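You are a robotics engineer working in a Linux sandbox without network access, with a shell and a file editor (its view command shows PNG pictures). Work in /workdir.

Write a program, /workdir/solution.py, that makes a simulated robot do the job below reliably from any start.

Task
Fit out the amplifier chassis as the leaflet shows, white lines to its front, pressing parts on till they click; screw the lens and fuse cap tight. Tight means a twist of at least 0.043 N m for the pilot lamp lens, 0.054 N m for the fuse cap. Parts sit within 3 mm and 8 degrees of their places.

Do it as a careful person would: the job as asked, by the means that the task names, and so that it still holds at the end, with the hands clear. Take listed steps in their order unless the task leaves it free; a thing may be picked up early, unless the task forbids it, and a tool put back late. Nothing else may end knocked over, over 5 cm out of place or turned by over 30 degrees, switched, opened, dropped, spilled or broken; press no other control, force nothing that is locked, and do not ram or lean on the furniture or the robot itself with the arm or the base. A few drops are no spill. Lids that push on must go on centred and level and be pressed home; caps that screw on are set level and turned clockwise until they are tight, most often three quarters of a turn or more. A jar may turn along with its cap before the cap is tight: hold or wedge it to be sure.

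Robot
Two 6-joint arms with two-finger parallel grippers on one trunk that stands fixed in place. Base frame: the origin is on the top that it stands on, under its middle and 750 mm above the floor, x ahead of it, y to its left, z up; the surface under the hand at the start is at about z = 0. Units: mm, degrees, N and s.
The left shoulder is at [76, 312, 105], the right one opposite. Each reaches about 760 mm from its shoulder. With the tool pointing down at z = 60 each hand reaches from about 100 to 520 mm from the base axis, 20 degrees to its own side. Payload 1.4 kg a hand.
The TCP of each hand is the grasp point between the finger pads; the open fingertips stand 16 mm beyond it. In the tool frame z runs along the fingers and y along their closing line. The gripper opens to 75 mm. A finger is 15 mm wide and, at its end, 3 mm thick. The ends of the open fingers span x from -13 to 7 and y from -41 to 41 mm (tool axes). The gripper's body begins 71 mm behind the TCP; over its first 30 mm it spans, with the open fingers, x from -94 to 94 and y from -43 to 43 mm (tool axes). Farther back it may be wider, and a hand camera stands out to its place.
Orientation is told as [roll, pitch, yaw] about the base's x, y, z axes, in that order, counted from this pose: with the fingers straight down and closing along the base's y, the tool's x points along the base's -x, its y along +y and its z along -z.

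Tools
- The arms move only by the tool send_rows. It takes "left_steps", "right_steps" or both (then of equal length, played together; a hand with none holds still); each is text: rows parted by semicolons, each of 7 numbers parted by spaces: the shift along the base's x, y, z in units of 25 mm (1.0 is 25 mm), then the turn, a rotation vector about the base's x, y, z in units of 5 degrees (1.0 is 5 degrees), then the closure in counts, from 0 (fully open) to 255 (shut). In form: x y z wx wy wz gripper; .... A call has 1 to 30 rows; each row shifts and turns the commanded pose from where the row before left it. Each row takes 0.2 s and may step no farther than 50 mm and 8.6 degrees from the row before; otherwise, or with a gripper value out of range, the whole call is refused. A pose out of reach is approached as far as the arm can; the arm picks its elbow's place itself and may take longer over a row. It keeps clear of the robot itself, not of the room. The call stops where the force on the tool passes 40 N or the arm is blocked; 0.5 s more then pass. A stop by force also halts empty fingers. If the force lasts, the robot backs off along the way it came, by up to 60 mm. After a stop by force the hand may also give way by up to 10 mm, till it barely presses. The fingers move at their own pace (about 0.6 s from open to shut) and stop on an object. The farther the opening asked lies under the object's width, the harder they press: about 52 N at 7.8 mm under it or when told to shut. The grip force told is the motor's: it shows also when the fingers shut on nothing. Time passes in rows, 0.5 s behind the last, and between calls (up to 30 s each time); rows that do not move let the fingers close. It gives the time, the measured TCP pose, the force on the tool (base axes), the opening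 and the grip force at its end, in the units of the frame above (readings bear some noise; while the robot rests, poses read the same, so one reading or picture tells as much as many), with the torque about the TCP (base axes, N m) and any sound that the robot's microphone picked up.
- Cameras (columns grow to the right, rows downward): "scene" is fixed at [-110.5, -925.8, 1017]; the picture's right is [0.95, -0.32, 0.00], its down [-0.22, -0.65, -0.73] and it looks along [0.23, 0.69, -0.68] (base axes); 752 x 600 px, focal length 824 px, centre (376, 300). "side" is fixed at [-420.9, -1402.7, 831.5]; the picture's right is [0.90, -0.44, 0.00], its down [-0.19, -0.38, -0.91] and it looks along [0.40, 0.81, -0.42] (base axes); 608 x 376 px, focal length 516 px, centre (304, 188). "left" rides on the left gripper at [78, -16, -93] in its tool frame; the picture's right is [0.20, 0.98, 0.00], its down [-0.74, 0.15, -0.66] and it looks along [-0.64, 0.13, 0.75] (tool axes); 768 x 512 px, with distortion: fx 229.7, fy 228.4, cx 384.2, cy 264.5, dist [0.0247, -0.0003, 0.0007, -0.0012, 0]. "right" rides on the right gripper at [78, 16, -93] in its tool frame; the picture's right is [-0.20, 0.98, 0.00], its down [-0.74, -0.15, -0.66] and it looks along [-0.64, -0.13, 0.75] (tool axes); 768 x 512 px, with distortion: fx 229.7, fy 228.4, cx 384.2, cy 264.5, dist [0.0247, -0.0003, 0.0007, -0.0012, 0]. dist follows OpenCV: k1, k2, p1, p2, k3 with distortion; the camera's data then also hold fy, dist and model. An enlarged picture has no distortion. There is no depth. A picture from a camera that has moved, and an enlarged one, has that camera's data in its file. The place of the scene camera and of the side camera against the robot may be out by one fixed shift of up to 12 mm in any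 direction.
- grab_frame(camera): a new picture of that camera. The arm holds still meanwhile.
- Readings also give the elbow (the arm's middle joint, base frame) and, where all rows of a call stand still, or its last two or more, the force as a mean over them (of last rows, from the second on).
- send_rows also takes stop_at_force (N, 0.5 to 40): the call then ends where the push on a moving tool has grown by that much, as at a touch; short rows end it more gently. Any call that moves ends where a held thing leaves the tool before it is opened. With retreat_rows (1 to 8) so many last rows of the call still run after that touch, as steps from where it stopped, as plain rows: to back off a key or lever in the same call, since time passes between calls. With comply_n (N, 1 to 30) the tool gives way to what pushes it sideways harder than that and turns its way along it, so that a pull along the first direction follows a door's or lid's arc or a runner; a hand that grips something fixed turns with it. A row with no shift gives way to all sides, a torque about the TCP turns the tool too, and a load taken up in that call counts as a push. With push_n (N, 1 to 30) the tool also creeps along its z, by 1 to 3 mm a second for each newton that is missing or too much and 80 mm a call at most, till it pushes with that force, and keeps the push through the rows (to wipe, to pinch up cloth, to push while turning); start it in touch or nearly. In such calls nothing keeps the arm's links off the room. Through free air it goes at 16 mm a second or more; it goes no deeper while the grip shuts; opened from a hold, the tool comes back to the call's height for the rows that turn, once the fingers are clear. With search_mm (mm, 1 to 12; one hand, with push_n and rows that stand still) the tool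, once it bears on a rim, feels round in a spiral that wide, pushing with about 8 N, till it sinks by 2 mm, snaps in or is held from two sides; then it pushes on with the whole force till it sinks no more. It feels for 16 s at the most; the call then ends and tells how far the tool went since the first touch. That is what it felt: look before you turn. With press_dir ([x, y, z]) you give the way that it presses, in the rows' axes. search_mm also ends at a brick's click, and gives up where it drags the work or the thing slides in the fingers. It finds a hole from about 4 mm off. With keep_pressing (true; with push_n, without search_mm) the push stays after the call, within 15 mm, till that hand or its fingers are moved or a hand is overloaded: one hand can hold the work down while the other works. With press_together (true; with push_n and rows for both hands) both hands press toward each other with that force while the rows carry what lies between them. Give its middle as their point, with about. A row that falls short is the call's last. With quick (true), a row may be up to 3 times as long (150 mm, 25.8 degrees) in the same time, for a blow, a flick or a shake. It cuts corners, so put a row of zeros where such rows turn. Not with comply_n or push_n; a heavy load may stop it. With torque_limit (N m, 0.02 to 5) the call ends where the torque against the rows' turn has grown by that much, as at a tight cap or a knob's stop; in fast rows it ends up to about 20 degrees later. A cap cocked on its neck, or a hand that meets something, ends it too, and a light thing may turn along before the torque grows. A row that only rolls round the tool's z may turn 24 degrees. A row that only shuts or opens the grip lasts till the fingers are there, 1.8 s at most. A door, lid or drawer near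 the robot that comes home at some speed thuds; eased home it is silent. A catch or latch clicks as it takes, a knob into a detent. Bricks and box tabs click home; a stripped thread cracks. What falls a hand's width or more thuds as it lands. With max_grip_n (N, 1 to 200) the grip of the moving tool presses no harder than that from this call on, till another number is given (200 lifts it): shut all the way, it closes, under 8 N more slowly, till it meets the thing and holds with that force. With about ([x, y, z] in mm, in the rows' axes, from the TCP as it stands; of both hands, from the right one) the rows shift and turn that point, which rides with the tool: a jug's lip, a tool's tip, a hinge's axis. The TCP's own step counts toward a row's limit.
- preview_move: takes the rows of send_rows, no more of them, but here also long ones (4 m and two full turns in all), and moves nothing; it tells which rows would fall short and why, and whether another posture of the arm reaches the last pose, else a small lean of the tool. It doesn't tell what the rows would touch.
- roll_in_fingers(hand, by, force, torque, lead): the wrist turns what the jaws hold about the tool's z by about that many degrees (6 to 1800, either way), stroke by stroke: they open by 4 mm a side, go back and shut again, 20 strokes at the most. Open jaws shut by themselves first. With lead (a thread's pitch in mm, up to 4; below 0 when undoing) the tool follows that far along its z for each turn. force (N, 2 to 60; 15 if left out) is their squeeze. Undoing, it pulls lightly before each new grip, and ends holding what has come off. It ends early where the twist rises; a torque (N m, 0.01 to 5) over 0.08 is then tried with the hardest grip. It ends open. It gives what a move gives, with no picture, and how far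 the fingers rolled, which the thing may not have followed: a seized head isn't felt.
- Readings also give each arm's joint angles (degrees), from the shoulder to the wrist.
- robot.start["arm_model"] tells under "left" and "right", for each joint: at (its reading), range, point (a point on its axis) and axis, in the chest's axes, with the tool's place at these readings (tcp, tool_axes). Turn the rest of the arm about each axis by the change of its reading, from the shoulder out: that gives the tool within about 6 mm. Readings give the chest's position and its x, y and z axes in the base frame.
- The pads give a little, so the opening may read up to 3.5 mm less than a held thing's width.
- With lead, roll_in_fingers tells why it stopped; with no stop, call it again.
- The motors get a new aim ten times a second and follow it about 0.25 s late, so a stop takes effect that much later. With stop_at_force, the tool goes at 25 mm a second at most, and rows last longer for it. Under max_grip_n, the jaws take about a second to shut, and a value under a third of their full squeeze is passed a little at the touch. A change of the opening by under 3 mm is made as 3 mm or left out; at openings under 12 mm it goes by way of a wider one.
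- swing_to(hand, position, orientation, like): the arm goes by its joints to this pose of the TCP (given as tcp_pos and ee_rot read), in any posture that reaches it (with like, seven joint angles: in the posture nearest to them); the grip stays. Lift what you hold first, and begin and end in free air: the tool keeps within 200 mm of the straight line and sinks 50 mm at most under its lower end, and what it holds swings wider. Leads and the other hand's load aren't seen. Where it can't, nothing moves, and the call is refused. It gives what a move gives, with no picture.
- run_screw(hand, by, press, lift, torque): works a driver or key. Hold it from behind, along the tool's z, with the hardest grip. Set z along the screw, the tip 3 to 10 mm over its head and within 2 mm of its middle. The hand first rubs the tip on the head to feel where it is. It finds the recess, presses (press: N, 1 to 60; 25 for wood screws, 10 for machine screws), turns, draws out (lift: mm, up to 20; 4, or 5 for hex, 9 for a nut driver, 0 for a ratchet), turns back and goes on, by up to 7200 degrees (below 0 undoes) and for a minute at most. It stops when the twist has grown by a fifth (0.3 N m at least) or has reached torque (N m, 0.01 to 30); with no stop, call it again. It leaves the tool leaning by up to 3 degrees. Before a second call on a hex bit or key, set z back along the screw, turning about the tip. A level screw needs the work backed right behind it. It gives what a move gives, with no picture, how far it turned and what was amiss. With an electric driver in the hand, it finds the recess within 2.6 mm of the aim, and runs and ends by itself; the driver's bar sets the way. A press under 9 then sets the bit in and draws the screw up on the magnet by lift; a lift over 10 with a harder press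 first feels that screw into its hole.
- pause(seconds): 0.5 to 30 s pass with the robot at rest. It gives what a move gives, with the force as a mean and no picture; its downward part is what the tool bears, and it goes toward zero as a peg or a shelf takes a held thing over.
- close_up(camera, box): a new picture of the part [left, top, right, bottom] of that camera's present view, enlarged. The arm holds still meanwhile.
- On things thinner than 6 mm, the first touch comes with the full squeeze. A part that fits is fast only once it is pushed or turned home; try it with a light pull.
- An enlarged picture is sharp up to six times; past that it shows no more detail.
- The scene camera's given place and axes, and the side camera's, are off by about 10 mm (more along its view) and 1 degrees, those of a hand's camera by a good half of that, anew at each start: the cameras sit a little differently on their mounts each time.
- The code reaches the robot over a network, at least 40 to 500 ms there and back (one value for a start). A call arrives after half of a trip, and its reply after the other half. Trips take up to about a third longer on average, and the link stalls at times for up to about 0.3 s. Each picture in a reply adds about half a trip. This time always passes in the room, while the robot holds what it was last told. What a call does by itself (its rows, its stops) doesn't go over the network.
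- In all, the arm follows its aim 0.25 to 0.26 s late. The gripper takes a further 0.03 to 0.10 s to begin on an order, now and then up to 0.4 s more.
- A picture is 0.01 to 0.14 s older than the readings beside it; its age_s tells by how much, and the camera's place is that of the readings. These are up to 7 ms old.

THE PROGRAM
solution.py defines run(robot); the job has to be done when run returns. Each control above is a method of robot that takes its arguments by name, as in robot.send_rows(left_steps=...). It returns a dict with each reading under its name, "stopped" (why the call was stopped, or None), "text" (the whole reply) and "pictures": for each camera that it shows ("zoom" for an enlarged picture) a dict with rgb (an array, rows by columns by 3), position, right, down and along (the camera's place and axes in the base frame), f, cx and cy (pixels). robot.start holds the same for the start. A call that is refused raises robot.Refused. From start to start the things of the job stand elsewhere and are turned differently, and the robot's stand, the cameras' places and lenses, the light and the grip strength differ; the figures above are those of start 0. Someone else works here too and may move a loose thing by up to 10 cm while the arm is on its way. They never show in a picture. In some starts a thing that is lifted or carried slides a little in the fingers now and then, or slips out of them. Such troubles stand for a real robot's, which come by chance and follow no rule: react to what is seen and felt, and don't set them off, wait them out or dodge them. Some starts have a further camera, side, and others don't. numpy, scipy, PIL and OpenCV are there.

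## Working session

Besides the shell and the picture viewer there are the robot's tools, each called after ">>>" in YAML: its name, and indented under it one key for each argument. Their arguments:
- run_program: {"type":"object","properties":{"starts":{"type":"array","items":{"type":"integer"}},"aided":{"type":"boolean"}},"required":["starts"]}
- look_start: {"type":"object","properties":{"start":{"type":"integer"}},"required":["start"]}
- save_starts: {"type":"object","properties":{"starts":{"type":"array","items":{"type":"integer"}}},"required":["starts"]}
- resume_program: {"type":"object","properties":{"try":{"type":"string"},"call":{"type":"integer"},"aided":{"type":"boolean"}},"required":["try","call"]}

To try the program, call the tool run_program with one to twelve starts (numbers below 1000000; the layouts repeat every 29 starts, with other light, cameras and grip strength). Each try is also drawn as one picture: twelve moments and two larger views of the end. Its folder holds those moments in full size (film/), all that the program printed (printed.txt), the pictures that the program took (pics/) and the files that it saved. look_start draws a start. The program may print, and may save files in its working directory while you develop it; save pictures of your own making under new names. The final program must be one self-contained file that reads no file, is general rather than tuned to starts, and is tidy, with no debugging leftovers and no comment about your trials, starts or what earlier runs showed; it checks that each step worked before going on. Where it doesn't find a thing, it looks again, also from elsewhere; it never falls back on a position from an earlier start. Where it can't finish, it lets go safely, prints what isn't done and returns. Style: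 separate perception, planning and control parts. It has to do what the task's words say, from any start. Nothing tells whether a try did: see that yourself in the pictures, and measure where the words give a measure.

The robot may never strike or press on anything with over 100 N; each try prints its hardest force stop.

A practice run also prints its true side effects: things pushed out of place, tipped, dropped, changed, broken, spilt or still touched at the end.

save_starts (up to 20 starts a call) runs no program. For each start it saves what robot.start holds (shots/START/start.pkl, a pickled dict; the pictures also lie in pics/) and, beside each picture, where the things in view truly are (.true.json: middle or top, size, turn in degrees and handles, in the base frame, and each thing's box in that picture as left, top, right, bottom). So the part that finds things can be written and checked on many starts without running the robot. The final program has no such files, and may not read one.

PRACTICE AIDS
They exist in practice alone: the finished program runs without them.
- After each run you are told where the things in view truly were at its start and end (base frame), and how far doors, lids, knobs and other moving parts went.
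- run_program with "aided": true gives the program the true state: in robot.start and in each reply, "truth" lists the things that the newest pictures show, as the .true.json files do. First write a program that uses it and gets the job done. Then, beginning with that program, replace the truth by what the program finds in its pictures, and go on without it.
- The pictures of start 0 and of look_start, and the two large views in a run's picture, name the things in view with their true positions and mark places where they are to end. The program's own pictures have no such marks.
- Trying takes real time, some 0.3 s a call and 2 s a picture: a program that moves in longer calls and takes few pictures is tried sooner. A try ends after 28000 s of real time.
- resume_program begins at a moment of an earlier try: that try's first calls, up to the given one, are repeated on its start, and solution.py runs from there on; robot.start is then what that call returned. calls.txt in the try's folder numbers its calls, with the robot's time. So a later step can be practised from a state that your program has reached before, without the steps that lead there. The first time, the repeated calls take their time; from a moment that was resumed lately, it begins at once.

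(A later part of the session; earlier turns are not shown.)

```bash
cd /workdir && awk '$1>=800 && $1<=850' runs/031_start252/log.txt | grep -v "head pan" | cut -c1-180; echo; awk '$1>=1000 && $1<=1016' runs/031_start255/log.txt | grep -v "head pan"| cut -c1-180
```

```text
 800  1273   again #93 cam0.5 True moved 0.3 like 0.90 black kno [ -36.4 -259.2 18.5] t0.0 l166 | err [-0.4 -0.2 0.5] t0 dl0
 804  1278     settle 2.8/0.7 > 1.5/0.3 in 1
 804  1278     close_in True 3 [0.6 0.8 1.2] tcp[-39.8 -257.5 30.3] F[0.2 -0.2 -0.5] Mz-0.03 gap34.3 g0 aim[0.4 -0.7 1.3]
 805  1279   grip moved [0.8 -0.8 0.7] foot[-36.4 -259.2 9.5] t0.0 F[0.4 -2. 0.2] Mz0.01 gap17.9 g50 aim[-0.6 0. 0.6]
 806  1280   taken foot[-38. -257.8 29.8] t0.9 F[-0.4 0.5 -0.5] Mz-0.01 gap17.9 g50 aim[1.7 -0.6 4.6]
 809  1287   inhand #94 cam0.5  by [1.6 -0.1 0.3] like 0.73 black kno [-55.1 68. 91.4] t0.6 l-178 | err [-0.1 1. -0.6] t1 dl1
 811  1290     glide 1 foot[-60.1 69.1 72.7] t0.1 F[-0.9 -0.1 8.8] Mz0.01 gap17.9 g50 aim[1.1 -0.1 -7.7]
 812  1296     rub 1.5 foot[-65.5 69.9 72.6] t1.2 F[-0.7 -0.1 9.7] Mz0.00 gap17.9 g50 aim[-1.6 1.3 -6.3]
 813  1303     rub 1.5 foot[-63.9 70.9 72.6] t0.9 F[-0.8 1. 7.7] Mz-0.01 gap17.9 g50 aim[-2.9 0.4 -6.3]
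 814  1309     rub 0.7 foot[-60.4 70.3 72. ] t0.8 F[-0.1 0.7 4.9] Mz0.02 gap17.9 g50 aim[-6.4 1. -5.6]
 815  1316     rub 2.5 foot[-65.2 73.2 72.6] t1.2 F[-0.8 0. 6.7] Mz-0.01 gap17.9 g50 aim[-1.8 -2. -6.3]
 816  1323     rub 1.0 foot[-62.2 68.9 72.9] t0.9 F[-1.3 -2.2 6.3] Mz0.02 gap17.9 g50 aim[-4.8 2.3 -6.6]
 817  1324     glide 1 foot[-64.2 69.5 76.3] t0.2 F[0.4 0. -1.3] Mz-0.01 gap17.9 g50 aim[-1.8 -0.2 -2.2]
 818  1325     glide 1 foot[-53.3 69.1 73.3] t0.6 F[-0.8 0. -1.2] Mz0.01 gap17.9 g50 aim[1.1 -0.6 0.8]
 819  1326     glide 2 foot[-59.3 70.3 70.4] t0.4 F[-0.1 -0.6 0.6] Mz-0.03 gap17.9 g50 aim[0.2 -1.1 -1.3]
 819  1326   is_caught False
 819  1326   slip_past False
 820  1328     glide 1 foot[-58.6 69.2 76.4] t0.4 F[0.2 0.4 0.1] Mz-0.02 gap17.9 g50 aim[-0.5 0. 2. ]
 820  1328   is_stuck False
 824  1330   inhand #95 cam0.8  by [-0.4 -1.7 -0. ] like 0.58 black kno [-59.3 68.2 88.1] t0.3 l179 | err [-0.3 0.2 -0.9] t1 dl-0
 827  1333     glide 1 foot[-59.4 69.4 64.6] t0.3 F[-0.4 0.4 0.1] Mz0.03 gap17.9 g50 aim[0.2 -0.4 0.4]
 828  1334     glide 1 foot[-60. 68.7 67.2] t1.1 F[2.4 0.7 -0.7] Mz-0.06 gap17.9 g49 aim[-5.6 0.5 -1.3]
 829  1336     glide 1 foot[-58.9 69. 63.9] t1.3 F[-1.8 -0.2 -0.3] Mz0.01 gap17.9 g51 aim[6.3 -0.3 1.9]
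 830  1337     glide 2 foot[-59.4 69.1 62.5] t0.3 F[-0.5 0.8 3.8] Mz-0.01 gap17.9 g50 aim[0.3 -0.2 -1.7]
 830  1337   is_caught True
 830  1337   slip_past True
 831  1338   press 12 foot[-60.4 70. 62. ] t0.2 F[0.2 -1.3 10.9] Mz0.02 gap17.9 g50 aim[-14.2 3.2 -11.4] 
 832  1340   press 20 foot[-61.4 70. 59.9] t0.4 F[-0.3 -0.2 20.5] Mz0.00 gap17.9 g50 aim[-24.3 6.2 -17. ] 
 833  1340    > left hand out of reach, approached as far as the arm can: row 1 (row 1: the arm would meet the robot's body; short by 4.0 mm and 1.0 degrees)
 833  1340   press 28 foot[-61.6 70. 59.9] t0.4 F[-0.1 1. 19. ] Mz-0.03 gap17.9 g50 aim[-35.5 9.3 -25.3] 
 835  1344     glide 1 foot[-49.8 66.3 80.7] t2.6 F[1.1 0.8 0.2] Mz0.01 gap17.9 g50 aim[-8.3 2.6 -6.2]
 835  1344   is_stuck False
 836  1345 PRINT black knob: the black knob does not go onto the shaft 3
 837  1347    get_clear left [-4. 0. 20.1]
 839  1347   inhand #96 cam0.2  by [0.1 0.3 0.2] like 0.56 black kno [-52.5 66.3 113. ] t3.0 l-178 | err [-0.5 -0.7 0. ] t4 dl1
 842  1353   inhand #97 cam0.3  by [0.6 -1.1 -0.5] like 0.77 black kno [-63.7 308.5 32.1] t0.4 l-120 | err [0.3 0.5 0.1] t1 dl1
 843  1355     glide 1 foot[-64.9 311.2 11.2] t0.2 F[0.9 0. 0.2] Mz-0.01 gap17.9 g50 aim[0.2 -1.3 -2.2]
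 844  1356     glide 1 foot[-65.1 311.4 9. ] t0.2 F[-0.1 0.7 1.7] Mz0.00 gap17.9 g50 aim[0.2 -1.4 -4. ]
 845  1357     glide 1 foot[-65.1 311.4 8.8] t0.3 F[0.3 1.1 7.4] Mz0.02 gap17.9 g50 aim[0.2 -1.4 -7.8]
 846  1358     glide 1 foot[-66.8 310. 9. ] t0.3 F[0.3 0.1 -1.2] Mz0.02 gap17.9 g50 aim[1.7 -0.1 -0.6]
 846  1358   touch_down None
 848  1360   release foot[-66.8 310. 9. ] t0.3 F[0.3 0.1 -1.2] Mz0.02 gap17.9 g50 aim[1.7 -0.1 -0.6] moved [0.9 0.7 0.8]
 850  1363    get_clear right [-0.2 -0.2 0.4]
 850  1363  TAKE left SEAT c11.1 [-66.8 310. 18.1] t0 lean12 h22 gap18 tool12>12 to [-59. 69. 61.] t0

1003  1686   inhand #118 cam0.6  by [-1. -1.9 -1.6] like 0.81 black kno [-60.2 18.7 85.4] t0.2 l173 | err [ 0.8 2.7 -1.6] t7 dl-2
1007  1691     settle 4.7/0.5 > 4.0/0.6 in 3
1008  1692     glide 1 foot[-59.4 18.1 70.4] t0.1 F[0.3 0.4 3.3] Mz-0.02 gap17.9 g55 aim[0.5 2.7 -5.4]
1008  1692 PRINT black knob: a pose is out of the right arm's reach
1009  1693    get_clear left [-0.2 0.7 0.7]
1010  1696    get_clear right [-0.9 -11.3 12.6]
1012  1696   inhand #119 cam0.5  by [1.2 0.5 0. ] like 0.86 black kno [-58.7 7.2 93. ] t0.4 l177 | err [ 1.3 2.2 -2. ] t8 dl-6
1015  1702   inhand #120 unplaced cam0.0  by [-0.6 -0.1 -0.4] like 0.78 black kno [ -50.7 -244.8 36.5] t0.6 l-101 | err [-0.7 0.2 -1.5] t7 dl-2
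1016  1704     glide 1 foot[-50.1 -245.4 10. ] t0.2 F[0.4 1. 0.9] Mz-0.02 gap17.9 g54 aim[0.1 0.4 -1. ]
```

```bash
cd /workdir && awk '$1>=125 && $1<=235' runs/031_start257/log.txt | grep -v "head pan" | grep -v "get_clear right" | cut -c1-180
```

```text
 127   177   grip moved [0.5 -0.1 -0.4] foot[-169. 492.5 -0.2] t0.0 F[0. -1. -1.] Mz-0.07 gap27.4 g53 aim[-0.4 -0. 1.3]
 128   179   taken foot[-168.9 491.4 19.7] t0.8 F[-0.6 -0.1 -1.4] Mz0.00 gap27.4 g53 aim[-0.1 0.4 5.1]
 131   185   inhand #22 cam0.3  by [1.3 0. 0.3] like 0.56 power tub [ 52.3 141.5 121. ] t0.1 l-180 | err [ 0.3 -0.5 1. ] t0 dl-1
 135   189     glide 1 foot[51.3 139.1 66.3] t0.0 F[1. -0.2 -0.6] Mz-0.04 gap27.4 g53 aim[-0.3 0.9 -0.2]
 135   189   slip_past True
 136   190   press 12 foot[50.7 139.6 62.1] t0.5 F[0.5 0. 6.8] Mz0.00 gap27.4 g53 aim[-10. 2.7 -13.6] 
 137   191   press 20 foot[50.5 139.1 61.5] t0.0 F[-0.1 1.5 18.3] Mz0.02 gap27.4 g52 aim[-17.1 4.7 -28.2] 
 138   192   press 28 foot[48.4 139.7 57.2] t0.8 F[0.3 1.3 24.4] Mz-0.01 gap27.4 g53 aim[-23.7 6.2 -35.2] 
 139   194    > heard: snap
 139   194   press 35 foot[48.5 139.7 55.5] t0.7 F[0. 0.7 33.5] Mz-0.05 gap27.4 g53 aim[-32. 7.5 -46.4] CLICK
 141   197   release foot[52.1 139.1 61.2] t0.5 F[-1.5 0.2 -2. ] Mz0.03 gap27.4 g53 aim[-0.8 0.5 -0.2] moved [-0.1 -0.1 -0. ]
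 144   198   inplace #23 cam0.1 True like 0.61 power tub [ 51. 140. 99.3] t0.0 l-179 | err [0. 0. 0.3] t0 dl1
 144   198 SEAT second power socket power tube cpu 49 mem 341 real 491
 144   198  TAKE left park c66.7 [156.2 480.1 16.4] t93 lean121 h47 gap28 tool37>30 to [-46.8 485.8 17.6] t93
 147   208   again #24 cam0.3 True moved 1.2 like 0.72 power tub [156. 481.2 15.9] t92.8 l-13? | err [ 1. 1.2 -0.1] t93
 150   211     close_in False 2 [2.1 2.4 -7.3] tcp[152. 486.1 30.7] F[-4.6 -3.8 2. ] Mz0.18 gap44.5 g0 aim[5.1 4.6 -4. ]
 150   211 PRINT power tube: the fingers met something on their way to the power tube
 151   214    get_clear left [-4.2 2.4 29.4]
 152   215  TAKE left park c70.7 [156. 481.2 15.9] t93 lean120 h44 gap28 tool36>31 to [-46.8 485.8 17.6] t93
 155   222   again #25 cam0.3 True moved 0.3 like 0.74 power tub [156.1 481.3 16.1] t92.8 l-14? | err [1.1 1.3 0.1] t93
 160   227     settle 5.7/1.2 > 4.3/0.7 in 2
 160   227     close_in False 4 [0.2 -0.1 -4.3] tcp[155. 486.3 30.7] F[-7.3 -6.6 8.4] Mz0.49 gap39.4 g0 aim[2. 1.6 -3.5]
 160   227 PRINT power tube: the fingers met something on their way to the power tube
 161   230    get_clear left [-12.2 -11.3 28. ]
 162   231  TAKE left ROLL c18.7 [156.1 481.3 16.1] t93 lean109 h37 gap0 tool48>48 to [133.6 448.1 18. ] t93
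 163   251    travel off 3.2/0.3 20s [47.2 8.4 118.4 14.1 29. 61.9] [47.1 9. 118.3 13.6 29.4 61.9]
 165   251   again #26 cam0.3 True moved 8.1 like 0.65 power tub [163.5 478. 16.3] t92.8 l-13? | err [0.5 1. 0.3] t93
 165   251   replan
 165   251  TAKE left ROLL c13.9 [163.5 478. 16.3] t93 lean99 h42 gap0 tool6>6 to [142. 444.3 18.2] t93
 166   272    travel off 0.8/0.4 21s [42. 37.7 64.5 73.3 -3. -92.3] [42. 38.1 63.7 74.2 -3. -92.4]
 168   272   again #27 cam0.3 True moved 2.4 like 0.43 power tub [163.4 480.4 16.2] t92.8 l-13? | err [0.4 3.4 0.2] t93
 170   275     glide 1 tcp[164.2 484.1 58.8] F[1.3 1.3 0. ] Mz0.00 gap0.0 g37 aim[-2.1 0.9 -1.5]
 171   276     glide 1 tcp[162.8 484.5 49.9] F[0.8 0.8 1.8] Mz-0.02 gap0.0 g37 aim[0.2 0.9 -0.5]
 172   276     settle 1.7/0.3 > 1.5/0.4 in 1
 174   284     glide 6 tcp[132. 494.7 52.1] F[-0.1 0.1 0. ] Mz-0.01 gap0.0 g36 aim[-0.3 0. 4.3]
 175   286     glide 1 tcp[129.6 492.9 62.8] F[-1.8 -1.6 -1.1] Mz-0.03 gap0.0 g37 aim[1.6 0.6 4.2]
 175   286    get_clear left [-2.4 -1.8 10.8]
 177   286   again #28 cam0.6 True moved 7.2 like 0.63 power tub [146.2 484.7 15.6] t92.8 l-17? | err [0.2 0.7 0.6] t93
 177   286  TAKE left ROLL c19.0 [146.2 484.7 15.6] t93 lean106 h39 gap0 tool30>30 to [122.7 452.3 17.5] t93
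 178   302    travel off 5.5/0.5 16s [42.5 19. 94.5 42. 16.4 59.1] [42.1 18.8 96.1 40.3 15.8 58.5]
 180   302   again #29 cam0.1 True moved 0.5 like 0.78 power tub [146.6 484.6 15.9] t92.8 l-18? | err [0.6 0.6 0.9] t93
 182   305     glide 1 tcp[141.3 487.9 59.4] F[-0.1 0.2 -0.1] Mz-0.01 gap0.0 g37 aim[0.4 -1.2 -2.3]
 183   306     glide 1 tcp[146.1 485.4 50.2] F[-1.3 -0.4 -0.6] Mz0.00 gap0.0 g36 aim[0.2 1.6 0.2]
 184   306     settle 1.7/0.2 > 1.2/0.1 in 1
 186   314     glide 6 tcp[117.2 496.1 50.8] F[-0.4 -0.4 0.6] Mz-0.01 gap0.0 g37 aim[-0.4 0.4 6.7]
 187   316     glide 1 tcp[108.9 495.5 63.1] F[0.9 -0.2 -0.8] Mz0.05 gap0.0 g37 aim[0.5 -0.1 0.6]
 187   316    get_clear left [-8.3 -0.6 12.4]
 189   316   again #30 cam0.2 True moved 5.7 like 0.69 power tub [130.9 492.1 16.4] t92.8 l147 | err [0.9 0.1 1.4] t93
 189   316  TAKE left park c69.2 [130.9 492.1 16.4] t93 lean120 h47 gap28 tool30>27 to [-188.2 500.8 17.6] t93
 190   321    travel off 5.4/0.7 5s [43.4 18.5 100.8 31.4 -2.8 -27.7] [43.8 19.2 100.9 31.2 -2.4 -27.7]
 192   321   again #31 cam0.1 True moved 1.9 like 0.79 power tub [130.1 493.5 15.4] t92.8 l147 | err [0.1 1.5 0.4] t93
 197   326     settle 4.2/0.5 > 4.1/0.4 in 2
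 197   326     close_in False 4 [0.9 -0.1 -4. ] tcp[130.2 500.8 26.9] F[-3.6 -5. 8.1] Mz0.25 gap44.5 g0 aim[1.3 2.2 -3.1]
 197   326 PRINT power tube: the fingers met something on their way to the power tube
 198   329    get_clear left [-11.3 -9.9 31.3]
 199   330  TAKE left park c73.6 [130.1 493.5 15.4] t93 lean120 h40 gap28 tool30>27 to [-193.3 520. 17.6] t93
 202   332   again #32 cam0.7 True moved 1.6 like 0.79 power tub [131. 492.2 15.9] t92.8 l146 | err [1. 0.2 0.9] t93
 205   335     settle 1.4/0.2 > 1.4/0.2 in 0
 206   337   grip moved [-3.9 -0.6 -1. ] foot[117. 456.5 17.8] t92.8 F[-1.2 0.8 1. ] Mz0.07 gap27.3 g53 aim[4.3 0.4 -0.3]
 207   339   taken foot[106.4 448.3 36.5] t93.3 F[0.4 0.4 -0.8] Mz-0.03 gap27.3 g53 aim[1. -0.3 6.4]
 208   344    travel off 7.5/0.3 5s [87. 12.8 107.9 58.9 26.4 88. ] [87.4 13.1 109.2 57.1 26.2 88.1]
 210   344   inhand #33 unplaced cam0.0  by [-0.4 1. -0.7] like 0.35 power tub [-152.9 520.7 36.2] t90.8 l45 | err [ 3.1 0.7 -1.8] t93
 211   347     glide 1 foot[-193.6 520. 17.4] t92.3 F[0.4 -0.2 0.7] Mz0.01 gap27.3 g53 aim[0.4 -0.2 -0.2]
 212   348     glide 1 foot[-193.7 519.6 16.2] t92.3 F[-1. 0.8 2.9] Mz-0.02 gap27.3 g53 aim[0.5 0.2 -3. ]
 213   348     glide 1 foot[-193.7 519.4 16.4] t92.3 F[-1.1 -0.1 0.8] Mz0.02 gap27.3 g53 aim[0.5 0.4 -0.5]
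 213   348   touch_down None
 215   350   release foot[-193.7 519.4 16.4] t92.3 F[-1.1 -0.1 0.8] Mz0.02 gap27.3 g53 aim[0.5 0.4 -0.5] moved [-0. -0.7 -1.2]
 216   352  TAKE left park c43.8 [-155.4 519.5 14.9] t92 lean90 h11 gap32 tool2>3 to [-116.7 520. 17.6] t93
 219   356   again #34 unplaced cam0.0 True moved 4.3 like 0.82 power tub [-159. 517.1 14.9] t92.8 l-75 | err [ 1. 0.1 -0.1] t93
 223   361   grip moved [0.1 -0.5 -1.2] foot[-197.3 516.7 16.8] t92.8 F[0.5 0.8 2.2] Mz-0.01 gap30.6 g53 aim[-0.5 0.3 1.4]
 224   363   taken foot[-193.2 515.5 38.4] t93.0 F[-0.6 -0.5 -0.9] Mz0.02 gap30.6 g53 aim[0.2 0.8 3.9]
 227   369   inhand #35 cam0.0  by [-0.3 1.2 -0.6] like 0.81 power tub [-154.9 520.6 30.3] t91.6 l96 | err [-0.9 -0.4 -0.7] t92
 228   371     glide 1 foot[-115.9 519.9 18.4] t92.9 F[-0.4 0.6 0.3] Mz0.00 gap30.6 g53 aim[-0.7 0.1 -0.8]
 229   372     glide 1 foot[-116.2 521.1 16.6] t92.9 F[-0.1 -1.3 1.2] Mz0.02 gap30.6 g53 aim[-0.5 -1. -3. ]
 230   373     glide 1 foot[-117.3 520.8 16.8] t92.9 F[0.6 -0.5 -1.1] Mz-0.02 gap30.6 g53 aim[0.6 -0.7 -0.5]
 230   373   touch_down None
 232   374   release foot[-117.3 520.8 16.8] t92.9 F[0.6 -0.5 -1.1] Mz-0.02 gap30.6 g53 aim[0.6 -0.7 -0.5] moved [0.2 0.1 -0.1]
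 233   376  TAKE left park c24.0 [-155.6 520.5 14.8] t93 lean57 h54 gap28 tool36>57 to [-95. 430. 9.] t0
```

```bash
cd /workdir; ls; wc -l src/*.py; cat b.sh
```

```text
b.sh
bak
dev
exp
l.sh
pics
runs
shots
solution.py
src
start0
v
   217 src/a1_geometry.py
   153 src/a2_bench.py
   141 src/a3_parts.py
    72 src/b_view.py
   387 src/c_register.py
   201 src/d_scan.py
   300 src/e_find.py
   191 src/f_paths.py
   435 src/g_moves.py
   220 src/h_arm.py
   250 src/i_cell.py
   403 src/j_job.py
  2970 total
#!/bin/sh
# ./b.sh NAME: src + logging harness + exp/NAME.py ; ./b.sh alone: the deliverable
if [ -z "$1" ]; then cat src/*.py > solution.py; else cat src/*.py exp/h.py exp/$1.py > solution.py; fi; python -c "import ast;ast.parse(open('solution.py').read())"
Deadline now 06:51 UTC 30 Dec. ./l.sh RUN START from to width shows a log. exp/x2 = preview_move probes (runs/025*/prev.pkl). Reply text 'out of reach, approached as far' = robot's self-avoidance
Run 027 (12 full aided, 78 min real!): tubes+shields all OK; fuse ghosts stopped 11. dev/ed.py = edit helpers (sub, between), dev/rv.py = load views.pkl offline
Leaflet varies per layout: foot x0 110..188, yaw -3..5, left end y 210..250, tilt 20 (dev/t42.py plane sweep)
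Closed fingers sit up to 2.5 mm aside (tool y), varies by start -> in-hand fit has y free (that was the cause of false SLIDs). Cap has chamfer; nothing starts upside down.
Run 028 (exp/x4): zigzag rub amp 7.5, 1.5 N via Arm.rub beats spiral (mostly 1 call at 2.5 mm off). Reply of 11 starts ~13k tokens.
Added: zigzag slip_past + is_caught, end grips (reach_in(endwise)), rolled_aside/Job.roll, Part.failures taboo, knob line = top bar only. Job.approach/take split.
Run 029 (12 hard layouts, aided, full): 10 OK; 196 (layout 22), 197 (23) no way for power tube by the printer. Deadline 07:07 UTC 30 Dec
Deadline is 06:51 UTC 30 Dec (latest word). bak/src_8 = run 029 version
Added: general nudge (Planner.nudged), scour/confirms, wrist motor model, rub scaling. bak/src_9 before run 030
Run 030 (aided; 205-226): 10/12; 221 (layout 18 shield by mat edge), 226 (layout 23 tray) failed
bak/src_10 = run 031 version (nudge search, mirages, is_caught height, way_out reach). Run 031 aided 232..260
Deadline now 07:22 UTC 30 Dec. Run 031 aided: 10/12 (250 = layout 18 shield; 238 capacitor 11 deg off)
```

```bash
cd /workdir; cat src/j_job.py
```

```text
# ======================================================================================
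# Control: taking, putting down and fitting the parts
# ======================================================================================

HOVER = 7.0
TIGHT = 0.1  # N m; well over what the lens and the cap need
SCREW_GRIP, END_GRIP, FULL_GRIP = {LENS: 18, CAP: 32}, 20, 200  # N
# How a part is rubbed over a rim, try after try: the strokes' heading, half their length, half their spread, the force.
RUBS = ((0, 7.5, 2.8, 1.5), (90, 7.5, 3.6, 1.5), (45, 9, 4.2, 0.7), (135, 9, 4.2, 2.5), (0, 9, 5.5, 1.0))


def zigzag(angle, stroke, spread):
    return [stroke * (abs((i + 2) % 8 - 4) / 2 - 1) * level(angle) + spread * (i / 13 - 1) * level(angle + 90) for i in range(27)]


class Job:
    def __init__(self, robot):
        self.cell, self.seats = Cell(robot), seats_in_order()
        self.whim, self.stumped = 0.0, 0

    # -- choosing

    def planner(self, part, seat, spare=12.0):
        cell = self.cell
        rooms = {arm: Room(cell.things(arm, part) + cell.other(arm).solids(cell.other(arm).rest_posture)) for arm in cell.arms}
        return Planner(rooms, cell.ground, part, seat, self.whim, spare)

    def loose(self, kind):
        return [part for part in self.cell.parts if part.kind is kind and not part.fitted]

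    def choose(self, seat):
        """The next move toward filling a seat."""
        self.cell.forget_mirages()
        if not self.loose(seat.kind) and not self.cell.find_missing(seat.kind):
            raise GiveUp(f"no {seat.kind.name} is to be seen")

        def planners(spare=12.0):
            return [self.planner(part, seat, spare) for part in self.loose(seat.kind)]

        def reaching(spare):
            return [planner.reach_in(endwise) for endwise in (False, True) for planner in planners(spare)]

        move = (next_move(planners()) or next_move(planners(), [Planner.nudged_free]) or next_move(reaching(12.0))
                or next_move(reaching(7.0)) or next_move(planners(), [Planner.nudged_anyhow]))
        if move is None:
            self.stumped += 1
            for part in self.loose(seat.kind):
                self.cell.look_round_for(part)
            raise (Setback if self.stumped < 6 else GiveUp)(f"no way is found to take a {seat.kind.name}")
        return move

    def allows(self, move, tool):
        """Whether the hand that makes a move can be at a pose."""
        arm, cell = move.arm, self.cell
        clearance, q = Clearance(arm.model, Room(cell.things(arm, move.part)), move.opening), arm.model.joints(tool)
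        return arm.kinematics.margin(q) > 2.5 and clearance.of_arm(q) > -1.5

    # -- taking

    def grip(self, move, harder=1.0):
        arm, kind = move.arm, move.part.kind
        endwise = move.gap == kind.length
        arm.grip(move.part, harder * (END_GRIP if endwise else SCREW_GRIP.get(kind, FULL_GRIP)))
        if not (0.85 if endwise else 0.55) * move.gap < arm.gap < max(move.gap, 2 * kind.radius) + 3:
            move.part.doubts += 2 * (arm.gap < 2)
            arm.release(move.opening)
            raise Setback(f"the fingers did not close on the {kind.name}")

    def approach(self, move):
        """Brings the hand before the part and has a close look; gives the tool's pose on the part,
        or None if the move has to be planned anew."""
        arm, part, cell = move.arm, move.part, self.cell
        back = pose(p=-way_back(part.kind, move.grip) * EZ)
        before = Part(part.kind, part.T)
        cell.rest(cell.other(arm))
        cell.travel(arm, arm.posture(part.T @ move.grip @ back), move.opening)
        vouched, part.vouched = part.vouched, False
        if not cell.look_again(arm, part) and not vouched:
            cell.look_round_for(part)
            return None
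        if move.seated and part.kind.line and not part.line_seen:
            part.line_hidden = not cell.look_for_line(arm, part)
            return None
        tool = shifted(turned(before.T, rotvec(align(before.axis, part.axis)), before.middle), part.middle - before.middle) @ move.grip
        if (norm(part.middle - before.middle) > 8 or angle_between(part.axis, before.axis) > 12
                or not self.allows(move, tool) or not self.allows(move, move.tool_at_end(inv(tool) @ part.T))):
            return None
        arm.aim = arm.read
        arm.glide(tool @ back)
        return tool

    def nudge(self, move, tool):
        """Moves a lying part with the closed fingertips."""
        arm, part, before = move.arm, move.part, move.part.middle
        part.nudged_from.append(before)
        first, *others = [shifted(tool, shift) for shift in move.stroke]
        if arm.close_in(first):
            arm.glide(*others, stride=2.0)
        part.T = move.place
        self.cell.get_clear(arm)
        if not self.cell.look_again(arm, part):
            self.cell.look_round_for(part)
        elif norm(part.middle - before) < 3:
            part.failures.append((arm.name, tool))

    def take(self, move, tool):
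        """Grips and lifts the part."""
        arm, part = move.arm, move.part
        try:
            if not arm.close_in(tool):
                raise Setback(f"the fingers met something on their way to the {part.kind.name}")
            self.grip(move)
        except Setback:
            part.failures.append((arm.name, tool))
            raise
        part.line_seen, part.line_hidden = part.line_seen and part.tilt < 30, False
        part.history.append(part.T)
        part.likeness, part.doubts = 1.0, 0
        arm.glide(*way_out(self.cell.clearance(arm), arm.tool, part), stride=6.0)

    # -- putting down

    def bring(self, move, height):
        """Carries the part to this height over its place and looks at it; gives the tool's pose for the place."""
        arm = move.arm
        self.cell.travel(arm, arm.posture(shifted(move.tool_at_end(arm.held), height * EZ)))
        self.cell.look_in_hand(arm)
        tool = move.tool_at_end(arm.held)
        if not self.allows(move, tool):
            raise Setback(f"the {move.part.kind.name} has slid in the fingers")
        arm.aim = arm.read
        return tool

    def let_go(self, move, gently=False):
        arm = move.arm
        back = way_back(move.part.kind, inv(arm.held))
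        arm.release(move.opening, gently)
        away = arm.aimed @ pose(p=-back * EZ)
        if arm.reaches(away):
            arm.glide(away)
        else:
            self.cell.get_clear(arm)

    def touch_down(self, arm, tool, deepest):
        """Aims at a pose and then ever deeper till the held part bears on something, and leaves it resting there."""
        arm.glide(tool, stride=4.0)
        for depth in range(4, deepest + 1, 4):
            before = arm.tool[2, 3]
            arm.glide(shifted(tool, -depth * EZ), stride=4.0)
            if arm.tool[2, 3] > before - 2:
                break
        arm.glide(shifted(tool, (arm.tool[2, 3] - tool[2, 3] - 0.3) * EZ))

    def park(self, move):
        self.touch_down(move.arm, self.bring(move, 14.0), 20)
        self.let_go(move, gently=True)

    def put_down(self, arm, seat):
        """Puts a held part down wherever its present hold allows."""
        self.cell.get_clear(arm)
        self.cell.look_in_hand(arm)
        planner = self.planner(arm.part, seat).take_only_by([(arm, inv(arm.held), 0.0)])
        move = next_move([planner], (Planner.upright, Planner.laid_down))
        if move is None:
            raise Setback(f"no place is found for the {arm.part.kind.name}")
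        self.park(move)

    # -- fitting

    def is_caught(self, arm, tool_at):
        """Whether something round the held part keeps it from going to and fro, and it has not climbed out of that."""
        height = arm.part.T[2, 3]
        middle, way, ends = tool_at(height + 1.2), level(heading(arm.tool[:3, 0])), []
        for side in (7, -7):
            arm.glide(shifted(middle, side * way), stride=5.0)
            ends.append(arm.part.T[:3, 3] @ way)
        arm.glide(middle, shifted(middle, -5 * EZ), stride=5.0)
        return ends[0] - ends[1] < 6.5 and arm.part.T[2, 3] < height + 2

    def slip_past(self, arm, tool_at, seat, rim, wary):
        """Lowers the held part onto a rim and rubs it to and fro there till it sinks; gives whether it has.

        If wary, its height alone is not trusted to tell that it has sunk at once."""
        part = arm.part
        arm.glide(tool_at(rim - 7), stride=3.5)
        touch, facing = part.T[2, 3], heading(arm.tool[:3, 0])
        sunk = (touch < rim - 4.8 and not wary) or (touch < rim - 1.8 and self.is_caught(arm, tool_at))
        for angle, stroke, spread, force in RUBS:
            if not sunk:
                arm.rub([shifted(tool_at(touch), shift) for shift in zigzag(facing + angle, stroke, spread) + [0 * EX]], force)
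                sunk = part.T[2, 3] < touch - 2.7 or (part.T[2, 3] < rim - 1.8 and self.is_caught(arm, tool_at))
        return (sunk or self.is_caught(arm, tool_at)) and norm((part.T[:3, 3] - seat.place)[:2]) < part.kind.radius + 2

    def press_home(self, arm, tool_at, seat):
        """Presses ever harder till the part clicks; gives whether it has."""
        for force in (12, 20, 28, 35, 41, 47):
            if arm.clicked or not arm.press(arm.posture(tool_at(arm.part.T[2, 3])), force):
                break
        arm.glide(tool_at(max(arm.part.T[2, 3], seat.home)))
        return arm.clicked

    def sweep(self, move, tool, seat):
        """How far the open hand can turn about a seat's axis from a pose, backward and forward."""
        arm = move.arm
        hand = Clearance(arm.model, Room(self.cell.things(arm, move.part)), move.opening - 4)

        def free(angle):
            T = turned(tool, angle * EZ, seat.place)
            return arm.kinematics.margin(arm.model.joints(T)) > 5 and hand.of_hand(T) > min(hand.of_hand(tool) - 0.5, 2.0)

        first, last = (next((angle for angle in range(0, 240 * way, 4 * way) if not free(angle + 4 * way)), 240 * way) for way in (1, -1))
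        if first - last < 36:
            raise Setback(f"there is no room to turn the {move.part.kind.name}")
        return first, last

    def screw(self, move, tool_at, seat):
        """Turns the part clockwise, stroke by stroke, till it is tight; gives whether it is."""
        arm, part = move.arm, move.part
        start = arm.part.T[2, 3]
        first, last = self.sweep(move, tool_at(seat.home + 1), seat)
        angle, done = 0.0, 0.0

        def height(done):
            return max(start - seat.lead * done / 360, seat.home)

        def at(angle, done, over=0.0):
            return turned(tool_at(height(done) + over), angle * EZ, seat.place)

        while done < 2400:
            stops = 0
            while angle > last + 8 and stops < 2:
                push = -4.0 if done < 300 else -2.0
                stopped = arm.twist([at(a, done + angle - a, push) for a in np.arange(angle - 6, last - 1, -6)], TIGHT)
                turn = (angle - heading((arm.tool @ inv(tool_at(0)))[:3, 0]) + 30) % 360 - 30
                angle, done = angle - turn, done + turn
                if not stopped:
                    break
                stops = stops + 1 if turn < 20 else 1
            arm.glide(at(angle, done))
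            if stops == 2:
                return done > 300
            arm.release(move.opening - 4)
            arm.glide(*[at(a, done, 3.0) for a in np.linspace(angle, first, math.ceil((first - angle) / 8.2) + 1)], at(first, done))
            arm.settle(at(first, done), 1.0, 2)
            part.T, angle = seat.pose(height(done)), first
            self.grip(move, 1 if done < 1400 else 1.5)
        return False

    def lower(self, arm, tool_at, seat):
        self.touch_down(arm, tool_at(seat.home), 4)
        return arm.part.T[2, 3] < seat.home + 4

    def make_fast(self, move, tool_at, seat):
        if seat.lead:
            return self.screw(move, tool_at, seat)
        return (self.press_home if seat.pressed else self.lower)(move.arm, tool_at, seat)

    def is_stuck(self, arm, tool_at):
        """Pulls lightly at the held part; gives whether it stays where it is."""
        height = arm.part.T[2, 3]
        for pull, give in ((8, 3.0), (13, 4.5)):
            arm.glide(tool_at(height + pull), stride=3.0)
            if arm.part.T[2, 3] > height + give:
                return False
        arm.glide(tool_at(height))
        return True

    def grip_anew(self, move, tool_at):
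        """Lets a part that is wedged on its seat right itself, and grips it again."""
        arm, part = move.arm, move.part
        arm.release(arm.gap + 6)
        arm.settle(tool_at(part.T[2, 3]))
        self.grip(move)

    def fit(self, move, seat):
        """Brings the held part to its seat and makes it fast there."""
        arm, part = move.arm, move.part
        if seat.lead:
            back = self.sweep(move, move.tool_at_end(arm.held), seat)[0]
            move.place = turned(move.place, (back - 4) * EZ, seat.place)
        for wary in (seat.lead > 0, True):
            tool = self.bring(move, seat.clear + HOVER - seat.home)
            if part.kind.line and not part.line_seen:
                raise Setback(f"the {part.kind.name}'s white line is not to be seen")

            def tool_at(height):
                return shifted(tool, (height - seat.home) * EZ)

            arm.glide(tool_at(seat.clear + 3))
            arm.settle(tool_at(seat.clear + 3))
            arm.clicked = False
            fast = all(self.slip_past(arm, tool_at, seat, rim, wary) for rim in seat.rims) and self.make_fast(move, tool_at, seat)
            if not fast and part.T[2, 3] < seat.rims[0] - 1.5 and self.is_stuck(arm, tool_at):
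                self.grip_anew(move, tool_at)
                fast = self.make_fast(move, tool_at, seat) or (part.T[2, 3] < seat.home + 2.5 and self.is_stuck(arm, tool_at))
            if fast:
                self.let_go(move)
                part.T, part.fitted = pose(rot(EZ * heading(part.T[:3, 0])), seat.pose(seat.home)[:3, 3]), True
                return self.check(arm, part)
            self.draw_off(arm, tool_at, seat)
        part.line_seen = False
        raise Setback(f"the {part.kind.name} does not go onto the {seat.name}")

    def draw_off(self, arm, tool_at, seat):
        """Lifts the held part off a seat that it has not gone home on."""
        for pull in (0, 12, 24):
            arm.glide(tool_at(seat.clear + HOVER + pull), stride=4.0)
            if arm.part.T[2, 3] > seat.clear - 2:
                return
        arm.glide(tool_at(arm.part.T[2, 3]))
        arm.release(arm.gap + 12)
        raise GiveUp(f"the {seat.kind.name} is stuck on the {seat.name}, but not home")

    def check(self, arm, part):
        """Sees that a part has stayed on its seat; it counts as loose again if it is found elsewhere."""
        cell = self.cell
        if find_in_place(part, [cell.look_at(arm, part)]):
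            return
        for lean in LEANS[1:]:
            if cell.aim(arm, part.middle, 190, lean) and find_in_place(part, [cell.look_at(arm, part)]):
                return
        known = list(cell.parts)
        cell.look_round_for(part)
        if not any(other.kind is part.kind and norm(other.middle - part.middle) > 12 for other in cell.parts if other not in known):
            cell.parts = known

    # -- the whole job

    def recover(self, seat):
        """Gets both hands empty and into free air after a setback."""
        for arm in self.cell.arms:
            part = arm.part
            if part and arm.gap < 0.5 * arm.held_gap:
                arm.part = None
                self.cell.look_round_for(part)
            elif part:
                self.put_down(arm, seat)
            else:
                self.cell.get_clear(arm)

    def fill(self, seat):
        self.whim, self.stumped, troubled = 0.0, 0, False
        for _ in range(24):
            try:
                if troubled:
                    self.recover(seat)
                troubled = False
                move = self.choose(seat)
                tool = self.approach(move)
                if tool is None:
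                    self.whim += 0.2
                elif move.stroke is not None:
                    self.nudge(move, tool)
                else:
                    self.take(move, tool)
                    self.fit(move, seat) if move.seated else self.park(move)
                if move.part.fitted and move.part in self.cell.parts:
                    return
            except Setback as setback:
                print(f"{seat.kind.name}: {setback}")
                self.whim, troubled = self.whim + 0.7, True
        raise GiveUp(f"the {seat.kind.name} could not be fitted")

    def run(self):
        self.cell.unfold()
        for arm in self.cell.arms:
            self.cell.survey(arm)
        for arm in self.cell.arms:
            self.cell.complete_survey(arm)
        while self.seats:
            self.fill(self.seats[0])
            self.seats.pop(0)

    def drop_off(self, arm):
        """Lowers the held part straight down onto whatever is there, and lets go."""
        self.touch_down(arm, arm.tool, 200)
        arm.release(arm.gap + 12)
        arm.glide(shifted(arm.aimed, 30 * EZ))

    def finish(self):
        """Lets go safely of what is still held, and takes the hands away."""
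        for arm in self.cell.arms:
            steps = [lambda: arm.part and self.put_down(arm, self.seats[0]), lambda: arm.part and self.drop_off(arm),
                     lambda: self.cell.rest(arm)]
            for step in steps:
                try:
                    step()
                except Setback as setback:
                    print(f"While clearing away: {setback}.")


def run(robot):
    cv2.setNumThreads(1)
    job = Job(robot)
    try:
        job.run()
    except (Setback, GiveUp) as reason:
        print(f"Stopped: {reason}.")
    finally:
        job.finish()
    print("Not done: " + "; ".join(f"{seat.kind.name} on the {seat.name}" for seat in job.seats) if job.seats else "All parts are fitted.")
```

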